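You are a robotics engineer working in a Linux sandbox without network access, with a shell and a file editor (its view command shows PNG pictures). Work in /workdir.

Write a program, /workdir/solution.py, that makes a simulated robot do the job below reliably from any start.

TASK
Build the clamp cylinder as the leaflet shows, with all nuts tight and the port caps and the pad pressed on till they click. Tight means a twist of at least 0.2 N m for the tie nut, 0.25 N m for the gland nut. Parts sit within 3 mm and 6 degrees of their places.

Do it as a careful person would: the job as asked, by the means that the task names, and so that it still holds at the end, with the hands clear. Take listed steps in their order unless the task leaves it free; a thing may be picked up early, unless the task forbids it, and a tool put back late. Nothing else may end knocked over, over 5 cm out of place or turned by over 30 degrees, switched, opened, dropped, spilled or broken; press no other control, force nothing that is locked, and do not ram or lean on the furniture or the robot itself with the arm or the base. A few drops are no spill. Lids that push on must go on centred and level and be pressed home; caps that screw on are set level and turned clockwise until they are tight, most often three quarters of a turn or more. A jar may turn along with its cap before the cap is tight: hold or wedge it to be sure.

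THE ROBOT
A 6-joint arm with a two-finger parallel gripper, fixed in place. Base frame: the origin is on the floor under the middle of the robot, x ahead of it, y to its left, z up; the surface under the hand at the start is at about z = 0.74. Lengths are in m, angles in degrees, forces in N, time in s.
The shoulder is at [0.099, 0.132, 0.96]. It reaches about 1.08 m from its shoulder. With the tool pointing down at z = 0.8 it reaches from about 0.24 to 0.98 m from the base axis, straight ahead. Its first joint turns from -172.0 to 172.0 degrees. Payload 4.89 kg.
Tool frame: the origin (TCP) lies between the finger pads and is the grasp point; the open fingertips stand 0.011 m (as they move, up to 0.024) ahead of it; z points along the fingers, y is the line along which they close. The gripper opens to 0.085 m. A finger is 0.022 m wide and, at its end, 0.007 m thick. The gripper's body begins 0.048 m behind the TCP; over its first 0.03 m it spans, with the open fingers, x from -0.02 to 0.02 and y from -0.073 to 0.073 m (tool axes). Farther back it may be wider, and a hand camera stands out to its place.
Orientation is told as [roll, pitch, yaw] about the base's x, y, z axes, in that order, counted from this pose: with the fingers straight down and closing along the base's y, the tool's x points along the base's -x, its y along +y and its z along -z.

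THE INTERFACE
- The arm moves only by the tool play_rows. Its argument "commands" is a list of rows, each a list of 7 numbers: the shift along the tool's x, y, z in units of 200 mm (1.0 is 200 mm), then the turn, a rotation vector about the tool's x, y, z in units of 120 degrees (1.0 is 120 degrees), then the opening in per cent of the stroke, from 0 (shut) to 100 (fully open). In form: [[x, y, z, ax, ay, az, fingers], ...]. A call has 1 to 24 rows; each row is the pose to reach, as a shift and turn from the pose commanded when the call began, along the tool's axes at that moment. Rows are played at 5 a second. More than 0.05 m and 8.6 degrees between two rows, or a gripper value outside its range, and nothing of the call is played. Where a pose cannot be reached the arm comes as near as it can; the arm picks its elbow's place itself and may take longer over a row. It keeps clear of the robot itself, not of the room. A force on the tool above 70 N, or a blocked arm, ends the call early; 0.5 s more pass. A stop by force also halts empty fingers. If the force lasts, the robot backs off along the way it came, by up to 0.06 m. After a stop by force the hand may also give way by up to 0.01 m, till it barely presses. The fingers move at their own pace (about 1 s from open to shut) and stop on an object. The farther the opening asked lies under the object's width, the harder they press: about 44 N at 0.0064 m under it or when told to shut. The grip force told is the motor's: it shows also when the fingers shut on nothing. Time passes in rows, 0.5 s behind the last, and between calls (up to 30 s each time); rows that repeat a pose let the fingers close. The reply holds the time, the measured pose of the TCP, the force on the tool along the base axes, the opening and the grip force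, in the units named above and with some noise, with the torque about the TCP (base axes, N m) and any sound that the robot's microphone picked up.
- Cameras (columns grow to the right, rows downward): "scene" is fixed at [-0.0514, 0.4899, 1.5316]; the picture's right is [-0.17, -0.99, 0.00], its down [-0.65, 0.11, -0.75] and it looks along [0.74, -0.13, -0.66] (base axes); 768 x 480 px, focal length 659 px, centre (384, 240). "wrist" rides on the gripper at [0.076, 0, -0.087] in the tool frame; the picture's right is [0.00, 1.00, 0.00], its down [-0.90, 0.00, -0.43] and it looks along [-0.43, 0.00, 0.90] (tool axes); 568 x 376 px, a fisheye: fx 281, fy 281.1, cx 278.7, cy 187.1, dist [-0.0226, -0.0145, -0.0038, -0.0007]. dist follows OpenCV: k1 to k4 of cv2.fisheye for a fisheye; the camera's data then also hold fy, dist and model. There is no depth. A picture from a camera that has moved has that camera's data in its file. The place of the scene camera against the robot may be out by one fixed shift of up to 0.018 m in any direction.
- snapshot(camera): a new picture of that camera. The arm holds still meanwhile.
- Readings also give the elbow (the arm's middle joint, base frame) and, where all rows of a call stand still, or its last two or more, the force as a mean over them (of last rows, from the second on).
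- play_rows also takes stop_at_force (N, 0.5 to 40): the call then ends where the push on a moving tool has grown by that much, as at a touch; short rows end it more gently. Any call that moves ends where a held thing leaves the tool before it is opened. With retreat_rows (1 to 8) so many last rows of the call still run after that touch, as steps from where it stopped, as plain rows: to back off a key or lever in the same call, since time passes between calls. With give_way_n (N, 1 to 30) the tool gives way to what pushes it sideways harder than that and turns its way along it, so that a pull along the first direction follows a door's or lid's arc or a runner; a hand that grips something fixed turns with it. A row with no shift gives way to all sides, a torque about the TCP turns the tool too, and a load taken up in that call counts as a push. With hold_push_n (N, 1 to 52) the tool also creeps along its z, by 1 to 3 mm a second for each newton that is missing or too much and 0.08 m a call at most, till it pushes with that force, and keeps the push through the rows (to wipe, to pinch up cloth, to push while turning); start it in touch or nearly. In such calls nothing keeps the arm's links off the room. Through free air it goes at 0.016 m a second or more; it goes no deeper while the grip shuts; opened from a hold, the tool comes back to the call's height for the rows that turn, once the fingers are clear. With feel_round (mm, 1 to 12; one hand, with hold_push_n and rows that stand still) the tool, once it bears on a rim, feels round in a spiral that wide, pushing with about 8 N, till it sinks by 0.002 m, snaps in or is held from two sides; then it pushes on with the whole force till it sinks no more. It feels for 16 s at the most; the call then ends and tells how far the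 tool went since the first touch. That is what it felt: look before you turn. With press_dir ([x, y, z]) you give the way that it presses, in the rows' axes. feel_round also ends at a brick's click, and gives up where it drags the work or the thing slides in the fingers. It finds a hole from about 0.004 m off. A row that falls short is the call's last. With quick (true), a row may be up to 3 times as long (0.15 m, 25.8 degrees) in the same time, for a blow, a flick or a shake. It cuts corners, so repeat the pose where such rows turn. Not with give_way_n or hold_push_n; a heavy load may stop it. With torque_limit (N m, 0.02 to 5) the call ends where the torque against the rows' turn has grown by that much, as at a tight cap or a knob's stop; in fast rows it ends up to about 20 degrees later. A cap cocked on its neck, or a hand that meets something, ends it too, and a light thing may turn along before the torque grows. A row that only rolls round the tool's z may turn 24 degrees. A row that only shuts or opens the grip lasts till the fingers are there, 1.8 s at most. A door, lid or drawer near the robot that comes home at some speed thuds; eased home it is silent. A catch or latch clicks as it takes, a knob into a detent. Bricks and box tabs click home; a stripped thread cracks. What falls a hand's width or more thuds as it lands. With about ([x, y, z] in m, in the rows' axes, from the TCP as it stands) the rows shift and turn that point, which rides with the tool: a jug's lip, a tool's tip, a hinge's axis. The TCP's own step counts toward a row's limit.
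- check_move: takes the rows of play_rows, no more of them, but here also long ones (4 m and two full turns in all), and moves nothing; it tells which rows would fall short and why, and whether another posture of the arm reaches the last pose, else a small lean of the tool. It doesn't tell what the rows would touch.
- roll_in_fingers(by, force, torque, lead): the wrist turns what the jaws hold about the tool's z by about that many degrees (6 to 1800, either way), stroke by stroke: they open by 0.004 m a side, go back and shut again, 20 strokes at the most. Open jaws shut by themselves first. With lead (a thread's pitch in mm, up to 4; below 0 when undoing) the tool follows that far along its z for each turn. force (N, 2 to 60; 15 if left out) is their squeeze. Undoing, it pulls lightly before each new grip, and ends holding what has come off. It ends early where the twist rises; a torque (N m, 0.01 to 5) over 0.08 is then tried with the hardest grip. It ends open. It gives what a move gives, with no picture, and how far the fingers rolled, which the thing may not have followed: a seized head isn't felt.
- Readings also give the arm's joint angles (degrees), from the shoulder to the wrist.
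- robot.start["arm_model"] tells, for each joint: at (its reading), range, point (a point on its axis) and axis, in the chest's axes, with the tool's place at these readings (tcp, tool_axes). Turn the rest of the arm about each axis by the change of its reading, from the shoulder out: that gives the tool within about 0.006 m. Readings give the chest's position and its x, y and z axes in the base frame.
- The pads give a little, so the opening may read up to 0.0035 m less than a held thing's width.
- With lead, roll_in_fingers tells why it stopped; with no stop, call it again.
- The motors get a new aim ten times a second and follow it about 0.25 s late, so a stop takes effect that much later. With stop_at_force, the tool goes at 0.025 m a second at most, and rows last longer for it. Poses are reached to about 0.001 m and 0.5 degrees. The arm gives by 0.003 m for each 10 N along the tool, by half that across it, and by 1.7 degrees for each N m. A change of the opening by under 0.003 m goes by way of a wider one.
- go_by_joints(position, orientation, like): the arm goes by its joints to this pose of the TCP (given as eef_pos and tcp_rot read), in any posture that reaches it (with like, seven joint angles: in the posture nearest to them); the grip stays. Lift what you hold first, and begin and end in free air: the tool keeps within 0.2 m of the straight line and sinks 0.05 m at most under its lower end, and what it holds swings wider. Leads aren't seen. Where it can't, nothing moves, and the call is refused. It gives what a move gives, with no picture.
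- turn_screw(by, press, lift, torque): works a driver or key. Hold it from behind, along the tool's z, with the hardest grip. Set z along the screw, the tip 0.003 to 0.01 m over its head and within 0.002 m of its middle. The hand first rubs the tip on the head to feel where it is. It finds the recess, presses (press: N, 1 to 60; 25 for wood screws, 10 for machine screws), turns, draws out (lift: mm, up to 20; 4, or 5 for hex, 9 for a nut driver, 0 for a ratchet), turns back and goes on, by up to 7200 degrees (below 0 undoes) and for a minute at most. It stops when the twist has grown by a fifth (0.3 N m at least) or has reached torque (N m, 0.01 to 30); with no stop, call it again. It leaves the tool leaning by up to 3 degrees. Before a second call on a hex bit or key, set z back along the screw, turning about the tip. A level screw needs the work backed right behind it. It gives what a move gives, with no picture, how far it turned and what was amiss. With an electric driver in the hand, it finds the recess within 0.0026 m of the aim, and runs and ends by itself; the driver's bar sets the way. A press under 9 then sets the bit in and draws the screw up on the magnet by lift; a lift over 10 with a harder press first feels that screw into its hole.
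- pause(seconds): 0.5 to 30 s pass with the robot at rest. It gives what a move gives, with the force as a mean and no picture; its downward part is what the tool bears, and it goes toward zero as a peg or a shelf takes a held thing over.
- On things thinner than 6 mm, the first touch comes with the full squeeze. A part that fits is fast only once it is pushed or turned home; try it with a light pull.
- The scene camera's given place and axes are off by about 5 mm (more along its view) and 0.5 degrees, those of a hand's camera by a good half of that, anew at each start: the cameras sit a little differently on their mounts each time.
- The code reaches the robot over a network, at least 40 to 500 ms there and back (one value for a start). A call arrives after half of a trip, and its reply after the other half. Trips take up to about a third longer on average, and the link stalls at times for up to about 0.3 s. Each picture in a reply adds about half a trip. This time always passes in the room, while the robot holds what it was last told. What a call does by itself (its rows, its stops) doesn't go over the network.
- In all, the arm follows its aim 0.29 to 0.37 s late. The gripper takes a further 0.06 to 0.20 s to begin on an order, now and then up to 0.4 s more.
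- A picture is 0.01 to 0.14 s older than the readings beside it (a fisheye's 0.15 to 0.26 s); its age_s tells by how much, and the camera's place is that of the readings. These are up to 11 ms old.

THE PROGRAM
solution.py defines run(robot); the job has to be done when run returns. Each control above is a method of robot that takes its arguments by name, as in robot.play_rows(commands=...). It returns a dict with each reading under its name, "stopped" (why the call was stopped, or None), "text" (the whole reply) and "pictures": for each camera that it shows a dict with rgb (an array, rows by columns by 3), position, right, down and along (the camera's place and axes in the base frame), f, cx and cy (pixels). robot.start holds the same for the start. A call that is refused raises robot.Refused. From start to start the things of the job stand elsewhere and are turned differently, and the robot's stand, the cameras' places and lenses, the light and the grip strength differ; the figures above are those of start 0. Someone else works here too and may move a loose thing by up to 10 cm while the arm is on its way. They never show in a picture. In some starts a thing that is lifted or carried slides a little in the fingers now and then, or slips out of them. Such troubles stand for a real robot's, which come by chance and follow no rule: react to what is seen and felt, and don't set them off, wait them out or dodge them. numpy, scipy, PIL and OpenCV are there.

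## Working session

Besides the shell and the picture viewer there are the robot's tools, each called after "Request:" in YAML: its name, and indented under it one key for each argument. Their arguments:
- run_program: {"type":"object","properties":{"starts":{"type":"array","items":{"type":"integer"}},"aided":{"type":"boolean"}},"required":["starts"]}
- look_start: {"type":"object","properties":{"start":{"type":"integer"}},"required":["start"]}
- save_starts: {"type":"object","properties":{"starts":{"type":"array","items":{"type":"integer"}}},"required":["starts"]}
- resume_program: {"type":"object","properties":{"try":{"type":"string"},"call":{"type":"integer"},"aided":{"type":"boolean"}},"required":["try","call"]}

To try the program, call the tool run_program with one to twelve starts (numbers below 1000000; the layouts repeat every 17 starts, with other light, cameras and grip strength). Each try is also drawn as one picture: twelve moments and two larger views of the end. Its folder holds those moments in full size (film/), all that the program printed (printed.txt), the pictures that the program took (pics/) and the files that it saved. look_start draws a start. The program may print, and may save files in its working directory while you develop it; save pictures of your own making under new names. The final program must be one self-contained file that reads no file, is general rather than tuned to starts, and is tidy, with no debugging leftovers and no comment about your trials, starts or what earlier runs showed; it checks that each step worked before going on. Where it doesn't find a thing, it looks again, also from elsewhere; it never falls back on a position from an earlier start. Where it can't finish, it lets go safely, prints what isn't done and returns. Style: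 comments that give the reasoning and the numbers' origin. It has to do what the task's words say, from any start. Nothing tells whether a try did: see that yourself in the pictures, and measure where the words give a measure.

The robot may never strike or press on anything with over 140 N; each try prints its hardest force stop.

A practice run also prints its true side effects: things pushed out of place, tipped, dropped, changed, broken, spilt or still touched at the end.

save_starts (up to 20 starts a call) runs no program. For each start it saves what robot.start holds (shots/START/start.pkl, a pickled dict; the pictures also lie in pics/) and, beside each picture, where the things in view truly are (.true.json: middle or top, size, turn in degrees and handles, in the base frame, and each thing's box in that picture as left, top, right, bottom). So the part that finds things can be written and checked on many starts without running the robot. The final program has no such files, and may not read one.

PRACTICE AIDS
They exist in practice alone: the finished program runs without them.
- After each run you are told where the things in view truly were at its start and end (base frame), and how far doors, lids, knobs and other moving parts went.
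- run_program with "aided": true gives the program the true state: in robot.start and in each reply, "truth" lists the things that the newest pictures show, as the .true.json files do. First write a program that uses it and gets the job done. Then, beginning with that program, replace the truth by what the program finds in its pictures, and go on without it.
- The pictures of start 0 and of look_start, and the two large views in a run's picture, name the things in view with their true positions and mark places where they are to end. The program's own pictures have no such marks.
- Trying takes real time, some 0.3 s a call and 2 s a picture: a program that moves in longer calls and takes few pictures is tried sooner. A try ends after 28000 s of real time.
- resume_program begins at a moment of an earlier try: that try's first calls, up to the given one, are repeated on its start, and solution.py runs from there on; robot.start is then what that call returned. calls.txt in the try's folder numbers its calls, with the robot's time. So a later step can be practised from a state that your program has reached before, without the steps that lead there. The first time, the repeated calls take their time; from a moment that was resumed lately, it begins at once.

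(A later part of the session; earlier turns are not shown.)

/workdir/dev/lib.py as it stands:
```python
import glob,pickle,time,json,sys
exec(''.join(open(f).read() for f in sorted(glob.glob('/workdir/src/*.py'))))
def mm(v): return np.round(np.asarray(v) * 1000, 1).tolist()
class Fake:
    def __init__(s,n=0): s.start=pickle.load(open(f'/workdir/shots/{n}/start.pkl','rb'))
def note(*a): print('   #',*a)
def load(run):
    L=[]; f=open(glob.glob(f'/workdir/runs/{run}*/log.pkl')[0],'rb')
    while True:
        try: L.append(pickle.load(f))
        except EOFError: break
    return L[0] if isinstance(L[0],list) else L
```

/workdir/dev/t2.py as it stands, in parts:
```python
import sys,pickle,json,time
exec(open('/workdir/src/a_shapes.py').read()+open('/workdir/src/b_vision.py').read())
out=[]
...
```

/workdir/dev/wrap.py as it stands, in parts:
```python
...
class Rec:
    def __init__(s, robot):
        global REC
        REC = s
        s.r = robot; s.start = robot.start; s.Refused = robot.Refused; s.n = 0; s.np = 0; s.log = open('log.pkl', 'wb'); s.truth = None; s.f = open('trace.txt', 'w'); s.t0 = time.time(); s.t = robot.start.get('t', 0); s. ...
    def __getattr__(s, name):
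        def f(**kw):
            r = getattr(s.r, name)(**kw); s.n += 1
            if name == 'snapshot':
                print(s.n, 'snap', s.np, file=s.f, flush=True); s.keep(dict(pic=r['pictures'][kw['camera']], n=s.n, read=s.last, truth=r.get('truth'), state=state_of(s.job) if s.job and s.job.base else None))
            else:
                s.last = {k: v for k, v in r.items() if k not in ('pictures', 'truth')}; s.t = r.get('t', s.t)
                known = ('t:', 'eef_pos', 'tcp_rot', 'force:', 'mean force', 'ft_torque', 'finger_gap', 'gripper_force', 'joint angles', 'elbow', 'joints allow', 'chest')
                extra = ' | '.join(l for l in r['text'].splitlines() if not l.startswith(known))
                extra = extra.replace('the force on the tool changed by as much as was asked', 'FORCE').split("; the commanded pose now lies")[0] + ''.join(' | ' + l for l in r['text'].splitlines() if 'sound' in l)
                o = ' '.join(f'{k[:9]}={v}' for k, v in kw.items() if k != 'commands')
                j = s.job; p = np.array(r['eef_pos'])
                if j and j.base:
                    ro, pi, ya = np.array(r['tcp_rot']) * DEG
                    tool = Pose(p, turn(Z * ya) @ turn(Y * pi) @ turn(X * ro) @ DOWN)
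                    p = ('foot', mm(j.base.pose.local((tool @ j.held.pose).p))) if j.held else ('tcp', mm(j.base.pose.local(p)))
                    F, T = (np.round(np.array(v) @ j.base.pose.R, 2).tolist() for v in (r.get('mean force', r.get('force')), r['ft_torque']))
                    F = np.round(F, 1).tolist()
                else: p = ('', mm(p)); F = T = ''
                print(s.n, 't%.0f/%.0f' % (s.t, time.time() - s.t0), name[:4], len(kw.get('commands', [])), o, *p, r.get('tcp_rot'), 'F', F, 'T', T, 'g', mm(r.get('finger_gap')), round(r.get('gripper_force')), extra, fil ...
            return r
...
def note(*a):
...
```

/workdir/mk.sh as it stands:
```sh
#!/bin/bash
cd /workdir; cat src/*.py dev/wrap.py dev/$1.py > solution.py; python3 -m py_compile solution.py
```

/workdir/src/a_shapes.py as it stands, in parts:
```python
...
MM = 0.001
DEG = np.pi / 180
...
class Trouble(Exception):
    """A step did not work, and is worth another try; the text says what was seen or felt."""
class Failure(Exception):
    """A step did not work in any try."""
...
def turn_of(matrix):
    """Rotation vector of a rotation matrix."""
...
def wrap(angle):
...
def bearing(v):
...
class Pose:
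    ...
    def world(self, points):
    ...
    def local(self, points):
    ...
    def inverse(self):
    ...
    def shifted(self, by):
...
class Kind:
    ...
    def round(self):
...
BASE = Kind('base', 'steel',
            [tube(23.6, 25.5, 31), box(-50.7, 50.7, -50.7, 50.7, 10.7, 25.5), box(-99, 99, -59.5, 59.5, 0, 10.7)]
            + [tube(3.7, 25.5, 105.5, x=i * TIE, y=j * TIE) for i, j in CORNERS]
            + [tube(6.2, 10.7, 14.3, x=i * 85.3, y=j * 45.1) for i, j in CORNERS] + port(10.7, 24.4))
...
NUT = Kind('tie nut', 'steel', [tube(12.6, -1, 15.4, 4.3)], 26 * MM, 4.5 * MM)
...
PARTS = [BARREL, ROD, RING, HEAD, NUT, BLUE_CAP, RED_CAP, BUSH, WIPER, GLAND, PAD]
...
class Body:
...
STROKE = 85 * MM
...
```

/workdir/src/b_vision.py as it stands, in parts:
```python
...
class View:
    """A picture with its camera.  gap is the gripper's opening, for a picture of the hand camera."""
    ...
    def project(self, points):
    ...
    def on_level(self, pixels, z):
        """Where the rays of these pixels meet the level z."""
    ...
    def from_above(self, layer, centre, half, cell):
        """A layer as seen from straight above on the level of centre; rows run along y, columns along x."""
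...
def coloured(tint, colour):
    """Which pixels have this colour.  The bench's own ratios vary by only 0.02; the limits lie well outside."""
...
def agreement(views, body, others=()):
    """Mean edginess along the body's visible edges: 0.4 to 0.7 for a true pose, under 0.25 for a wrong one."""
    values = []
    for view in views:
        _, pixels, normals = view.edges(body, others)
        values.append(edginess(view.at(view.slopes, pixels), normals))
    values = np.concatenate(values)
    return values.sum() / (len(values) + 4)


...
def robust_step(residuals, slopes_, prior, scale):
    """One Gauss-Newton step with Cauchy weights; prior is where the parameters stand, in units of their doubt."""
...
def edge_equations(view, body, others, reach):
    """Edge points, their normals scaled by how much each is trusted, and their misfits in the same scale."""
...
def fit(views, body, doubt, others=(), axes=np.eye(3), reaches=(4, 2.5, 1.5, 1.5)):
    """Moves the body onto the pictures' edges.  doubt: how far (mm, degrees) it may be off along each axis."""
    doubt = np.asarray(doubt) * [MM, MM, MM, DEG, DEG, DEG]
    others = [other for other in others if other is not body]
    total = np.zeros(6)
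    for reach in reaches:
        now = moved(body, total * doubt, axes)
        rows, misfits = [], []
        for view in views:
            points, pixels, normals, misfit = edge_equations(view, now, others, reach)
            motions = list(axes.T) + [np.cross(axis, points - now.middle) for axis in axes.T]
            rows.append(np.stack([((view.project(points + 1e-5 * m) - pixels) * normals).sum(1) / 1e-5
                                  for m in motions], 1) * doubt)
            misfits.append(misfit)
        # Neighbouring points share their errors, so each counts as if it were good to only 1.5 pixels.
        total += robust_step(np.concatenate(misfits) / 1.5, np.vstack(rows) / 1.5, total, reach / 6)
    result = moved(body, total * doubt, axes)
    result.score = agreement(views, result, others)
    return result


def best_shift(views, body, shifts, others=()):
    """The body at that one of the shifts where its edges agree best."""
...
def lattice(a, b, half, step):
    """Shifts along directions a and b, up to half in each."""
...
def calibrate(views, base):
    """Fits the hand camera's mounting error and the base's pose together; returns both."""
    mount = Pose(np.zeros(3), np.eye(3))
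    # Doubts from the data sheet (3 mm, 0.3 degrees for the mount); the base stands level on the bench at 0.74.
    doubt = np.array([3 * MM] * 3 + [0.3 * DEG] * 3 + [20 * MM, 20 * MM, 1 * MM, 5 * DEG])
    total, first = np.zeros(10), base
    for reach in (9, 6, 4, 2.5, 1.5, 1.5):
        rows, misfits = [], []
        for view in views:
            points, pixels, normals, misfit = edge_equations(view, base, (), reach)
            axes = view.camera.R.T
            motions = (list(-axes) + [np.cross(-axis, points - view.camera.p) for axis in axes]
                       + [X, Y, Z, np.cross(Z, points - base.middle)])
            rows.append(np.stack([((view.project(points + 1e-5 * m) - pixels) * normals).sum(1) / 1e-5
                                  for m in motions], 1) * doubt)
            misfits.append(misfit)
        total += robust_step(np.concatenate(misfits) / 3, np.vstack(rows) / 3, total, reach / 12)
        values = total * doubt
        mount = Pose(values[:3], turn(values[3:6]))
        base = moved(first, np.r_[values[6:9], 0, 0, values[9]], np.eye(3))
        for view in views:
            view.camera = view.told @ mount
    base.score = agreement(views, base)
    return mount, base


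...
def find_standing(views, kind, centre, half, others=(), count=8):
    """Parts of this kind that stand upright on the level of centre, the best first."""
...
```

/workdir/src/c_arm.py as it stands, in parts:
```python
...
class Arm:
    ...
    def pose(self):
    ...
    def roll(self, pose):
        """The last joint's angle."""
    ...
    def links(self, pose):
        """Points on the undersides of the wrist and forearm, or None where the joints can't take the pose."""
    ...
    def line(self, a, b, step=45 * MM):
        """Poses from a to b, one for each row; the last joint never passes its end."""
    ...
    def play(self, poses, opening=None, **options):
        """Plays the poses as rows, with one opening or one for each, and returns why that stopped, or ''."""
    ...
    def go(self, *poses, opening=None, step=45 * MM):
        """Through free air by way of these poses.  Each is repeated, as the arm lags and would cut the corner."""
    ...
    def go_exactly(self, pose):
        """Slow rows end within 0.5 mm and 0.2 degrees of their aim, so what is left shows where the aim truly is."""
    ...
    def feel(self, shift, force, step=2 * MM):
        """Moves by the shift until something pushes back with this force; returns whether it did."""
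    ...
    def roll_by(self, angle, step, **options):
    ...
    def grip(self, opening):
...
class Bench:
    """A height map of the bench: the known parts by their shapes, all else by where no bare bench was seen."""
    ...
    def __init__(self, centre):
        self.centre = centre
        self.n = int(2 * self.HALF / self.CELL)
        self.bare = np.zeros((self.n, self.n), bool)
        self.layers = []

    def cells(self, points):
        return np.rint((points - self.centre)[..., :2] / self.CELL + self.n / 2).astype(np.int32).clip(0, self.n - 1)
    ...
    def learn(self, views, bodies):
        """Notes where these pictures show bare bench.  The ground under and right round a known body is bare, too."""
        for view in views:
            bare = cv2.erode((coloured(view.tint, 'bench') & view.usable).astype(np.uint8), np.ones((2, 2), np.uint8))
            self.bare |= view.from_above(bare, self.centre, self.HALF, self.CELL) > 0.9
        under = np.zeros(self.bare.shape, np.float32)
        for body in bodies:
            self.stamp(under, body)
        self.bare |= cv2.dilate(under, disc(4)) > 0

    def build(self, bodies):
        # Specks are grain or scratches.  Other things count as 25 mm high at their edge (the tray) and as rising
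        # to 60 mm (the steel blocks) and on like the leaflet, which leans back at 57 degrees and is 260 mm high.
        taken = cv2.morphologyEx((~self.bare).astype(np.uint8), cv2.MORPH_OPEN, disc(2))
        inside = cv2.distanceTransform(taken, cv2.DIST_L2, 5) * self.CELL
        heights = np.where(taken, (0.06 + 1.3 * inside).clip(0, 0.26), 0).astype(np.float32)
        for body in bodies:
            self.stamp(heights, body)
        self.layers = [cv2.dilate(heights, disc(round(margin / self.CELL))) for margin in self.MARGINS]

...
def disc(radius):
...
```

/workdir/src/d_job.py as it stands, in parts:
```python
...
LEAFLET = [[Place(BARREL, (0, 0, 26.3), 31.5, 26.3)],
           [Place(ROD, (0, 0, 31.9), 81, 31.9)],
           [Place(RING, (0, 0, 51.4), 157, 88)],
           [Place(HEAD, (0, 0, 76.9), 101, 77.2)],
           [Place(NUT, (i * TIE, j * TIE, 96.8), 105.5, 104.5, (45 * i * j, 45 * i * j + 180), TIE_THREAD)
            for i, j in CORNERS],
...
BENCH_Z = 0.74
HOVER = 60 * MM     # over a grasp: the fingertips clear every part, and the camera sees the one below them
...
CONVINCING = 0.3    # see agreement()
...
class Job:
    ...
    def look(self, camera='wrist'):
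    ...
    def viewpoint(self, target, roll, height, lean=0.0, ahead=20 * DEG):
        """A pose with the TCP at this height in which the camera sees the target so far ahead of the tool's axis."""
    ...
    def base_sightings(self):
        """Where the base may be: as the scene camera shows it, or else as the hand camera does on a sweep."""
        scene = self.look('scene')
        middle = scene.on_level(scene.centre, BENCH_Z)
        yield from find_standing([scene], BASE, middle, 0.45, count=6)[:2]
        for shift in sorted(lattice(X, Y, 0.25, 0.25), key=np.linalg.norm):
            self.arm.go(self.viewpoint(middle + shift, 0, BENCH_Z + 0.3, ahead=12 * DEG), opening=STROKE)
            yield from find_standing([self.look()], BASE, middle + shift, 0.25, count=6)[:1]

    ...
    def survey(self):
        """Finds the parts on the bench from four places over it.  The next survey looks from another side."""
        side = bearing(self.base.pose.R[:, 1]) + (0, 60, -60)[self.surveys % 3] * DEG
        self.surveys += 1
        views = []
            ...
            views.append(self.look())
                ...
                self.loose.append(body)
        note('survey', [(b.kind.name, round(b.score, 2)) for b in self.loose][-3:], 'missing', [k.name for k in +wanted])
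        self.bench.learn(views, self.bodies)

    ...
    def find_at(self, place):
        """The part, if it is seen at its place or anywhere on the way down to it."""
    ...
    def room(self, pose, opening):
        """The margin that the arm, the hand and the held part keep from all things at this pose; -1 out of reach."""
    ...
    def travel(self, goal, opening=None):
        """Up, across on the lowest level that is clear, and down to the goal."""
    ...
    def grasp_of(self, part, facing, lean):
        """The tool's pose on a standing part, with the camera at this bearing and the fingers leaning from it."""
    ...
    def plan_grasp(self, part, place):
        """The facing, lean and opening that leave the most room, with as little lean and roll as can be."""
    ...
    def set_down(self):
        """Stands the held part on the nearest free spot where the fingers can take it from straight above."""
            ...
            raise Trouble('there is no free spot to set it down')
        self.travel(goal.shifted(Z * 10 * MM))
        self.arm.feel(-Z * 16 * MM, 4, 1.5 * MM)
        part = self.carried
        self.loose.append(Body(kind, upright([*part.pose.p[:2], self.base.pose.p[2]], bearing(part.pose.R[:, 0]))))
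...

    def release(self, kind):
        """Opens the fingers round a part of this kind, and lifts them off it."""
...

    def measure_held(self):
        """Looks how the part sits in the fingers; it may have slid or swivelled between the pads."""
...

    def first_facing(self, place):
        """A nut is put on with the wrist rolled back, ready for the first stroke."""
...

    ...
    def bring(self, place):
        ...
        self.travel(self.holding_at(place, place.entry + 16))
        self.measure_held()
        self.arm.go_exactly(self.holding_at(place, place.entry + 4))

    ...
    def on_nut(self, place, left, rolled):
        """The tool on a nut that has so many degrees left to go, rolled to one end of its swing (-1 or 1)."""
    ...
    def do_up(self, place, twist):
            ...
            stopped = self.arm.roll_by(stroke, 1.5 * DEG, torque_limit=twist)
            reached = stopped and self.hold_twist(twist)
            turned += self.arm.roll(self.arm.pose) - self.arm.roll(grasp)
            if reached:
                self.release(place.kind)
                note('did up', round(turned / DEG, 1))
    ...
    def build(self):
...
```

View /workdir/v/a.png

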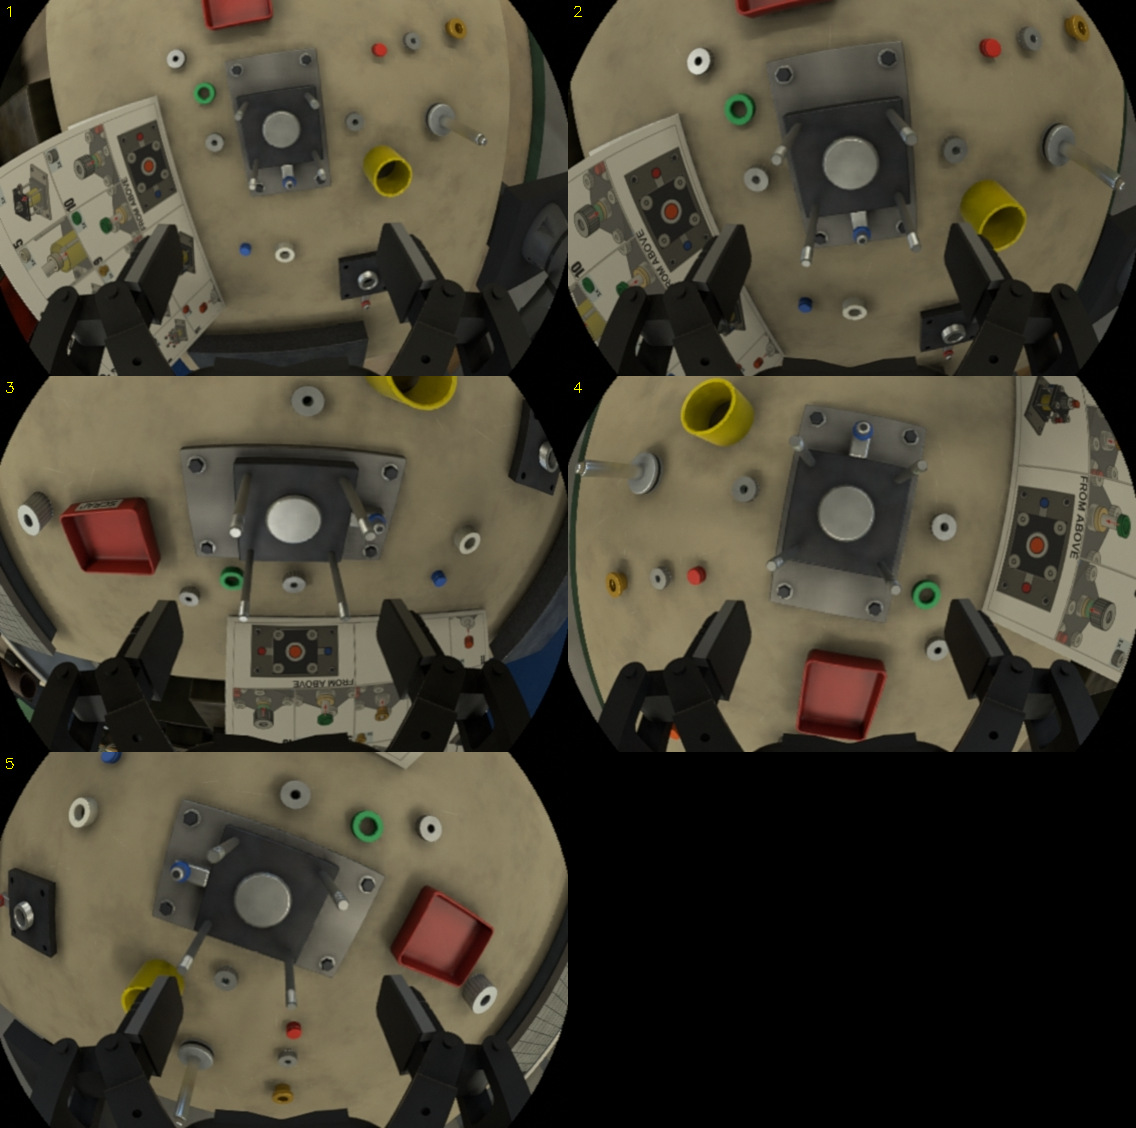

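```bash
cd /workdir && python3 - <<'EOF'
p='/workdir/src/b_vision.py'; s=open(p).read()
def rep(a,b):
    global s
    assert s.count(a)==1,(a,s.count(a))
    s=s.replace(a,b)
rep('''    # Doubts from the data sheet (3 mm, 0.3 degrees for the mount); the base stands level on the bench at 0.74.
    doubt = np.array([3 * MM] * 3 + [0.3 * DEG] * 3 + [20 * MM, 20 * MM, 1 * MM, 5 * DEG])
    total, first = np.zeros(10), base
    for reach in (9, 6, 4, 2.5, 1.5, 1.5):
        rows, misfits = [], []
        for view in views:
            points, pixels, normals, misfit = edge_equations(view, base, (), reach)
''','''    # Doubts from the data sheet (3 mm, more along the view, 0.3 degrees); the base stands level on the bench.
    doubt = np.array([3 * MM, 3 * MM, 5 * MM] + [0.3 * DEG] * 3 + [20 * MM, 20 * MM, 1 * MM, 5 * DEG])
    total, first = np.zeros(10), base
    # At first the pictures disagree by more than an edge search reaches, so each gets a match of its own.
    matches = [fit([view], best_shift([view], base, lattice(X, Y, 27 * MM, 1.5 * MM)), (5, 5, 15, 0, 0, 2))
               for view in views]
    for reach in (2.5, 6, 4, 2.5, 1.5, 1.5):
        rows, misfits = [], []
        for view, match in zip(views, matches):
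            points, found, normals, misfit = edge_equations(view, match, (), reach)
            points = base.pose.world(match.pose.local(points))
            pixels = view.project(points)
''')
rep('''            misfits.append(misfit)
        total += robust_step(np.concatenate(misfits) / 3,''','''            misfits.append(misfit + ((pixels - found) * normals).sum(1))
        total += robust_step(np.concatenate(misfits) / 3,''')
rep('''        for view in views:
            view.camera = view.told @ mount
''','''        matches = [base] * len(views)
        for view in views:
            view.camera = view.told @ mount
''')
open(p,'w').write(s)
EOF
cat > dev/c1.py <<'EOF'
exec(open('/workdir/dev/lib.py').read())
rng=np.random.default_rng(0)
for run in ('014_start3','014_start4','014_start6','014_start7','014_start8','014_start9'):
    L=load(run)[:6]
    sc=View(L[0]['pic']); rough=find_standing([sc],BASE,sc.on_level(sc.centre,0.74),0.45,count=6)[0]
    out=[]
    for k in range(6):
        err=rng.normal(size=3)*[4,4,7]*MM*(k>0)
        V=[View(e['pic'],e['read']['finger_gap']) for e in L[1:6]]
        for v in V: v.told=v.camera=v.told@Pose(-err,np.eye(3))
        f=find_standing(V[:1],BASE,rough.pose.p,0.06,count=3)
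        if not f: print('none',mm(err)); continue
        f=f[0]; t=time.time()
        m,b=calibrate(V[1:],f)
        if k==0: m0,b0=m,b; print(run,mm(m.p),np.round(turn_of(m.R)/DEG,2),mm(b.pose.p),round(bearing(b.pose.R[:,0])/DEG,1),round(b.score,2),round(time.time()-t,1))
        else: out.append(f'{mm(np.linalg.norm(m.p))}:{f.score:.2f}:{mm(np.abs(m.p-err-m0.p).max())}/{mm(np.abs(b.pose.p-b0.pose.p).max())}')
    print('    ',*out)
EOF
python3 dev/c1.py
```

```text
014_start3 [-0.2, 3.7, 7.2] [-0.3   0.14  0.11] [330.4, 569.6, 739.7] -179.9 0.49 3.6
     9.8:0.40:0.2/0.1 8.8:0.47:0.4/0.1 9.0:0.43:0.4/0.1 9.2:0.47:0.8/0.1 6.0:0.45:0.2/0.0
014_start4 [1.0, -1.5, 0.2] [-0.12 -0.06 -0.02] [429.5, 670.7, 739.8] 179.9 0.5 2.9
     7.5:0.44:0.5/0.1 6.6:0.43:0.3/0.1 4.3:0.45:0.3/0.0 3.7:0.45:0.4/0.0 4.0:0.45:0.2/0.0
014_start6 [1.6, -0.7, 6.6] [-0.08  0.23  0.09] [281.0, 719.8, 739.6] -179.9 0.51 2.7
     19.2:0.35:0.4/0.2 11.1:0.46:0.3/0.0 20.8:0.36:0.3/0.1 13.2:0.46:0.4/0.1 11.6:0.40:0.3/0.1
014_start7 [2.2, -0.6, -4.0] [-0.14  0.21  0.02] [380.3, 670.1, 739.4] 179.8 0.51 3.1
     11.0:0.45:0.4/0.0 9.3:0.40:0.5/0.2 5.8:0.45:0.2/0.0 9.2:0.48:0.5/0.0 6.0:0.49:0.7/0.0
014_start8 [-0.5, 2.0, 0.1] [-0.3   0.02  0.05] [429.9, 670.3, 739.6] -179.8 0.53 2.2
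     8.5:0.48:0.3/0.1 9.6:0.49:0.5/0.0 8.0:0.44:0.2/0.1 7.9:0.50:0.3/0.0 12.4:0.40:0.4/0.2
014_start9 [1.8, -0.5, -6.6] [0.05 0.09 0.02] [380.6, 719.9, 739.8] -179.7 0.49 2.7
     1.0:0.47:0.3/0.1 16.2:0.32:0.2/0.1 3.5:0.47:0.6/0.1 4.6:0.46:0.5/0.2 4.7:0.47:0.5/0.1
```

```bash
cd /workdir && cat >> dev/lib.py <<'EOF'
KINDS={k.name:k for k in PARTS+[BASE]}
def unpack(t): return t and Body(KINDS[t[0]], Pose(t[1], t[2]), t[3])
def view_of(e,mount=None): return View(e['pic'],e['read']['finger_gap'],mount or Pose(*e['state']['mount']))
def job_at(L,i,n):
    """A Job as it was at picture i (bench map from all high pictures before)."""
    j=Job(Fake(n)); st=L[i]['state']; j.mount=Pose(*st['mount']); j.loose=[unpack(t) for t in st['loose']]
    m=[unpack(t) for t in st['mounted']]; j.base=m[0]; j.placed=dict(zip([p for s in LEAFLET for p in s],m[1:])); j.held=unpack(st['held'])
    j.bench=Bench(j.base.pose.p); j.bench.learn([view_of(e,j.mount) for e in L[2:10]],j.bodies)
    return j
EOF
ls shots | tr '\n' ' '; python3 - <<'EOF'
exec(open('/workdir/dev/lib.py').read())
L=load('014_start4'); j=job_at(L,len(L)-3,4)
part=[b for b in j.loose if b.kind is NUT]; print([mm(b.pose.p) for b in part],[mm(j.base.pose.local(b.pose.p)) for b in part], j.arm.shoulder)
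part=part[0]
j.bench.build([b for b in j.bodies if b is not part])
im=cv2.cvtColor((j.bench.layers[0]/0.26*255).clip(0,255).astype(np.uint8),cv2.COLOR_GRAY2BGR)
cv2.circle(im,tuple(int(v) for v in j.bench.cells(part.pose.p)),5,(0,0,255),1)
cv2.imwrite('/workdir/v/a.png',np.hstack([im[::-1][130:506],L[len(L)-6]['pic']['rgb'][:,:,::-1]]))
for lean in (0,12,20,27,34,41):
    print(lean,[ (f,mm(j.room(j.grasp_of(part,f*DEG,lean*DEG),0.034))) for f in range(0,360,15) if j.arm.links(j.grasp_of(part,f*DEG,lean*DEG).shifted(Z*HOVER)) is not None])
EOF
```

```text
0 1 10 11 12 13 14 15 16 2 3 4 5 6 7 8 9 [[663.7, 786.5, 739.8]] [[-233.9, -116.3, 0.0]] [0.0601 0.     0.9598]
0 []
12 []
20 [(210, 0.0), (225, 0.0), (240, 0.0), (255, 0.0)]
27 [(195, 0.0), (210, 0.0), (225, 0.0), (240, 0.0), (255, 0.0), (270, 0.0)]
34 [(195, 0.0), (210, 0.0), (225, 0.0), (240, 0.0), (255, 0.0), (270, 0.0), (285, 0.0)]
41 [(180, 0.0), (195, 0.0), (210, 0.0), (225, 0.0), (240, 0.0), (255, 0.0), (270, 0.0), (285, 0.0)]
```

View /workdir/v/a.png

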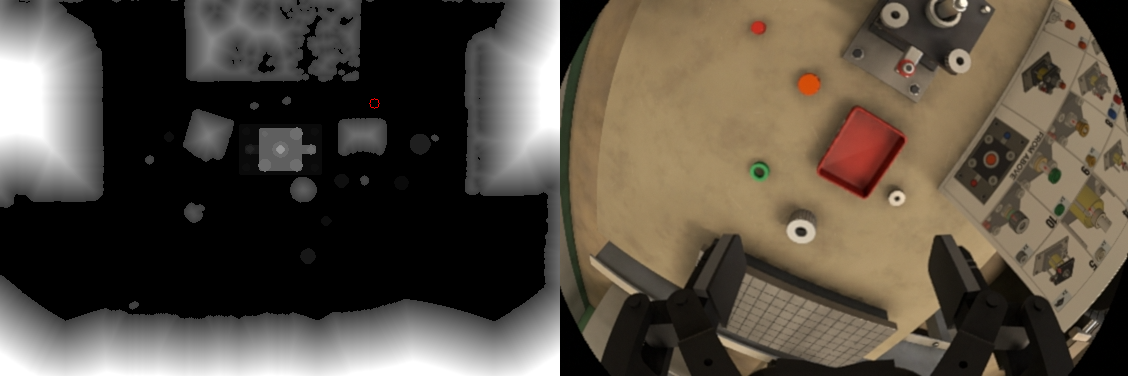

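```bash
cd /workdir && python3 - <<'EOF'
def edit(p):
    global s,path
    path=p; s=open(p).read()
def rep(a,b):
    global s
    assert s.count(a)==1,(a,s.count(a))
    s=s.replace(a,b); open(path,'w').write(s)
edit('/workdir/src/c_arm.py')
rep('''        self.layers = []

    def cells''','''        self.tray = np.zeros((self.n, self.n), np.uint8)
        self.layers = []

    def cells''')
rep('''            self.bare |= view.from_above(bare, self.centre, self.HALF, self.CELL) > 0.9
''','''            self.bare |= view.from_above(bare, self.centre, self.HALF, self.CELL) > 0.9
            red = view.from_above(coloured(view.tint, 'red') & view.usable, self.centre, self.HALF, self.CELL) > 0.5
            self.tray |= cv2.morphologyEx(np.uint8(red), cv2.MORPH_OPEN, disc(8))  # the only wide red thing
''')
rep('''        # Specks are grain or scratches.  Other things count as 25 mm high at their edge (the tray) and as rising
        # to 60 mm (the steel blocks) and on like the leaflet, which leans back at 57 degrees and is 260 mm high.
        taken = cv2.morphologyEx((~self.bare).astype(np.uint8), cv2.MORPH_OPEN, disc(2))
        inside = cv2.distanceTransform(taken, cv2.DIST_L2, 5) * self.CELL
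        heights = np.where(taken, (0.06 + 1.3 * inside).clip(0, 0.26), 0).astype(np.float32)
''','''        # Specks are grain or scratches.  The tray is 28 mm high.  Other things count as 60 mm high at their edge
        # (the steel blocks) and as rising like the leaflet, which leans back at 57 degrees and is 260 mm high.
        taken = cv2.morphologyEx(np.uint8(~self.bare), cv2.MORPH_OPEN, disc(2))
        tray = taken & cv2.dilate(self.tray, disc(4))
        taken = cv2.morphologyEx(taken - tray, cv2.MORPH_CLOSE, disc(8))
        inside = cv2.distanceTransform(taken, cv2.DIST_L2, 5) * self.CELL
        heights = np.where(taken, (0.06 + 1.3 * inside).clip(0, 0.26), 0.03 * tray).astype(np.float32)
''')
edit('/workdir/src/d_job.py')
a=s.index("    def measure_held(self):"); b=s.index("    def first_facing")
rep(s[a:b],'''    def has_slid(self):
        """Looks whether the part still sits in the fingers as it was gripped."""
        views, axes, part = [self.look()], self.arm.pose.R, self.carried
        spin = 0 if part.kind.round else 3
        near = best_shift(views, part, np.arange(-12, 12.5)[:, None] * MM * axes[:, 0], self.bodies)
        seen = fit(views, near, (2, 1, 0, 0, 0, spin), self.bodies, axes)
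        shift = (seen.pose.p - part.pose.p) @ axes
        note('in hand', mm(shift), round(seen.score, 2))
        if seen.score < CONVINCING or abs(shift[0]) > 1.6 * MM:
            return True
        self.held = Body(part.kind, self.arm.pose.inverse() @ seen.pose.shifted(-0.5 * shift[0] * axes[:, 0]))
        return False

''')
rep('''        self.measure_held()
''','''        if self.has_slid():
            self.set_down()
            raise Trouble('it has slid in the fingers')
''')
rep('''        self.travel(goal.shifted(Z * 10 * MM))
        self.arm.feel(-Z * 16 * MM, 4, 1.5 * MM)
''','''        self.travel(goal.shifted(Z * 20 * MM))
        self.arm.feel(-Z * 26 * MM, 4, 2 * MM)
''')
rep('''            self.arm.go(self.viewpoint(middle + shift, 0, BENCH_Z + 0.3, ahead=12 * DEG), opening=STROKE)
''','''            pose = self.viewpoint(middle + shift, 0, BENCH_Z + 0.3, ahead=12 * DEG)
            self.arm.play(self.arm.line(self.arm.aim, pose) + [pose], STROKE)  # falling short does no harm here
''')
rep('''            reached = stopped and self.hold_twist(twist)
            turned += self.arm.roll(self.arm.pose) - self.arm.roll(grasp)
            if reached:
''','''            turned += self.arm.roll(self.arm.pose) - self.arm.roll(grasp)
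            if stopped and self.hold_twist(twist):
''')
rep("round(b.score, 2)) for b in self.loose][-3:]","round(float(b.score), 2)) for b in self.loose][-2:]")
EOF
cat > dev/full.py <<'EOF'
def true_nuts(j,tag=''):
    j.robot.snapshot(camera='wrist'); T=j.robot.truth
    t=min((t for t in T if 'nut' in t['name']),key=lambda t:np.linalg.norm((t['centre']-j.arm.pose.p)[:2]))
    note('true',tag,t['yaw'],t['centre'][2],'tool',j.arm.reading['tcp_rot'][2],'T',j.arm.reading['ft_torque'][2],'gap',mm(j.arm.gap))
class Dev(Job):
    def hold_twist(self,twist):
        true_nuts(self,'stop'); r=Job.hold_twist(self,twist); true_nuts(self,'held %s'%r); return r
def strip(j):
    for place in (LEAFLET[4][0], LEAFLET[8][0]):
        note('STRIP TEST', place.kind.name)
        wide=place.kind.width+7*MM; grasp=j.on_nut(place,0,-1)
        j.travel(grasp.shifted(Z*0.06),wide); j.arm.go_exactly(grasp.shifted(Z*0.03)); j.arm.go_exactly(grasp); j.arm.grip(0); j.arm.sounds=''
        for k in range(30):
            j.arm.roll_by(1*DEG if k<10 else 3*DEG,0.5*DEG); true_nuts(j,'strip')
            if j.arm.sounds: break
        j.release(place.kind); j.find_at(place)
def run(robot):
    r=Rec(robot); j=Dev(r); r.job=j
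    try:
        j.build(); print('DONE', round(r.t), 's', r.n, 'calls')
        if os.getcwd().endswith(('start3','start4','start6','start8')): strip(j)
    except (Trouble, Failure) as e:
        print('FAILED',e); r.cap=1e9; j.look(); j.look('scene')
EOF
python3 - <<'EOF'
p='/workdir/dev/wrap.py'; s=open(p).read()
s=s.replace("s.np = 0;","s.np = 0; s.cap = 2000;").replace("            r = getattr(s.r, name)(**kw); s.n += 1","            if s.t > s.cap: raise Failure('dev time cap')\n            r = getattr(s.r, name)(**kw); s.n += 1")
open(p,'w').write(s)
exec(open('/workdir/dev/lib.py').read())
ims=[]
for n in (4,6,7,8,9):
    L=load(f'014_start{n}'); j=job_at(L,10,n); j.bench.build(j.bodies)
    ims.append((j.bench.layers[0]/0.26*255).clip(0,255).astype(np.uint8)[::-1][130:430])
    out=[]
    for b in j.loose:
        pl=[p for st in LEAFLET for p in st if p.kind is b.kind][0]
        try: f,l,o=j.plan_grasp(b,pl); out.append(round(l/DEG))
        except Trouble: out.append('NO '+b.kind.name)
    print(n,out)
cv2.imwrite('/workdir/v/a.png',np.vstack([np.hstack(ims[:2]),np.hstack(ims[2:4])]))
EOF
./mk.sh full
```

```text
4 [20, 0, 0, 0, 0, 0, 0, 0, 0, 0, 0, 0, 20, 0]
6 [0, 0, 0, 0, 0, 0, 0, 0, 0, 0, 0, 0, 0]
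7 [0, 0, 0, 0, 0, 0, 0, 0, 0, 0, 0, 0, 0, 12]
8 [0, 0, 0, 0, 0, 0, 0, 0, 12, 20, 0, 0, 0, 0]
9 [0, 0, 0, 12, 0, 0, 0, 27, 0, 0, 0, 0, 0, 12]
```

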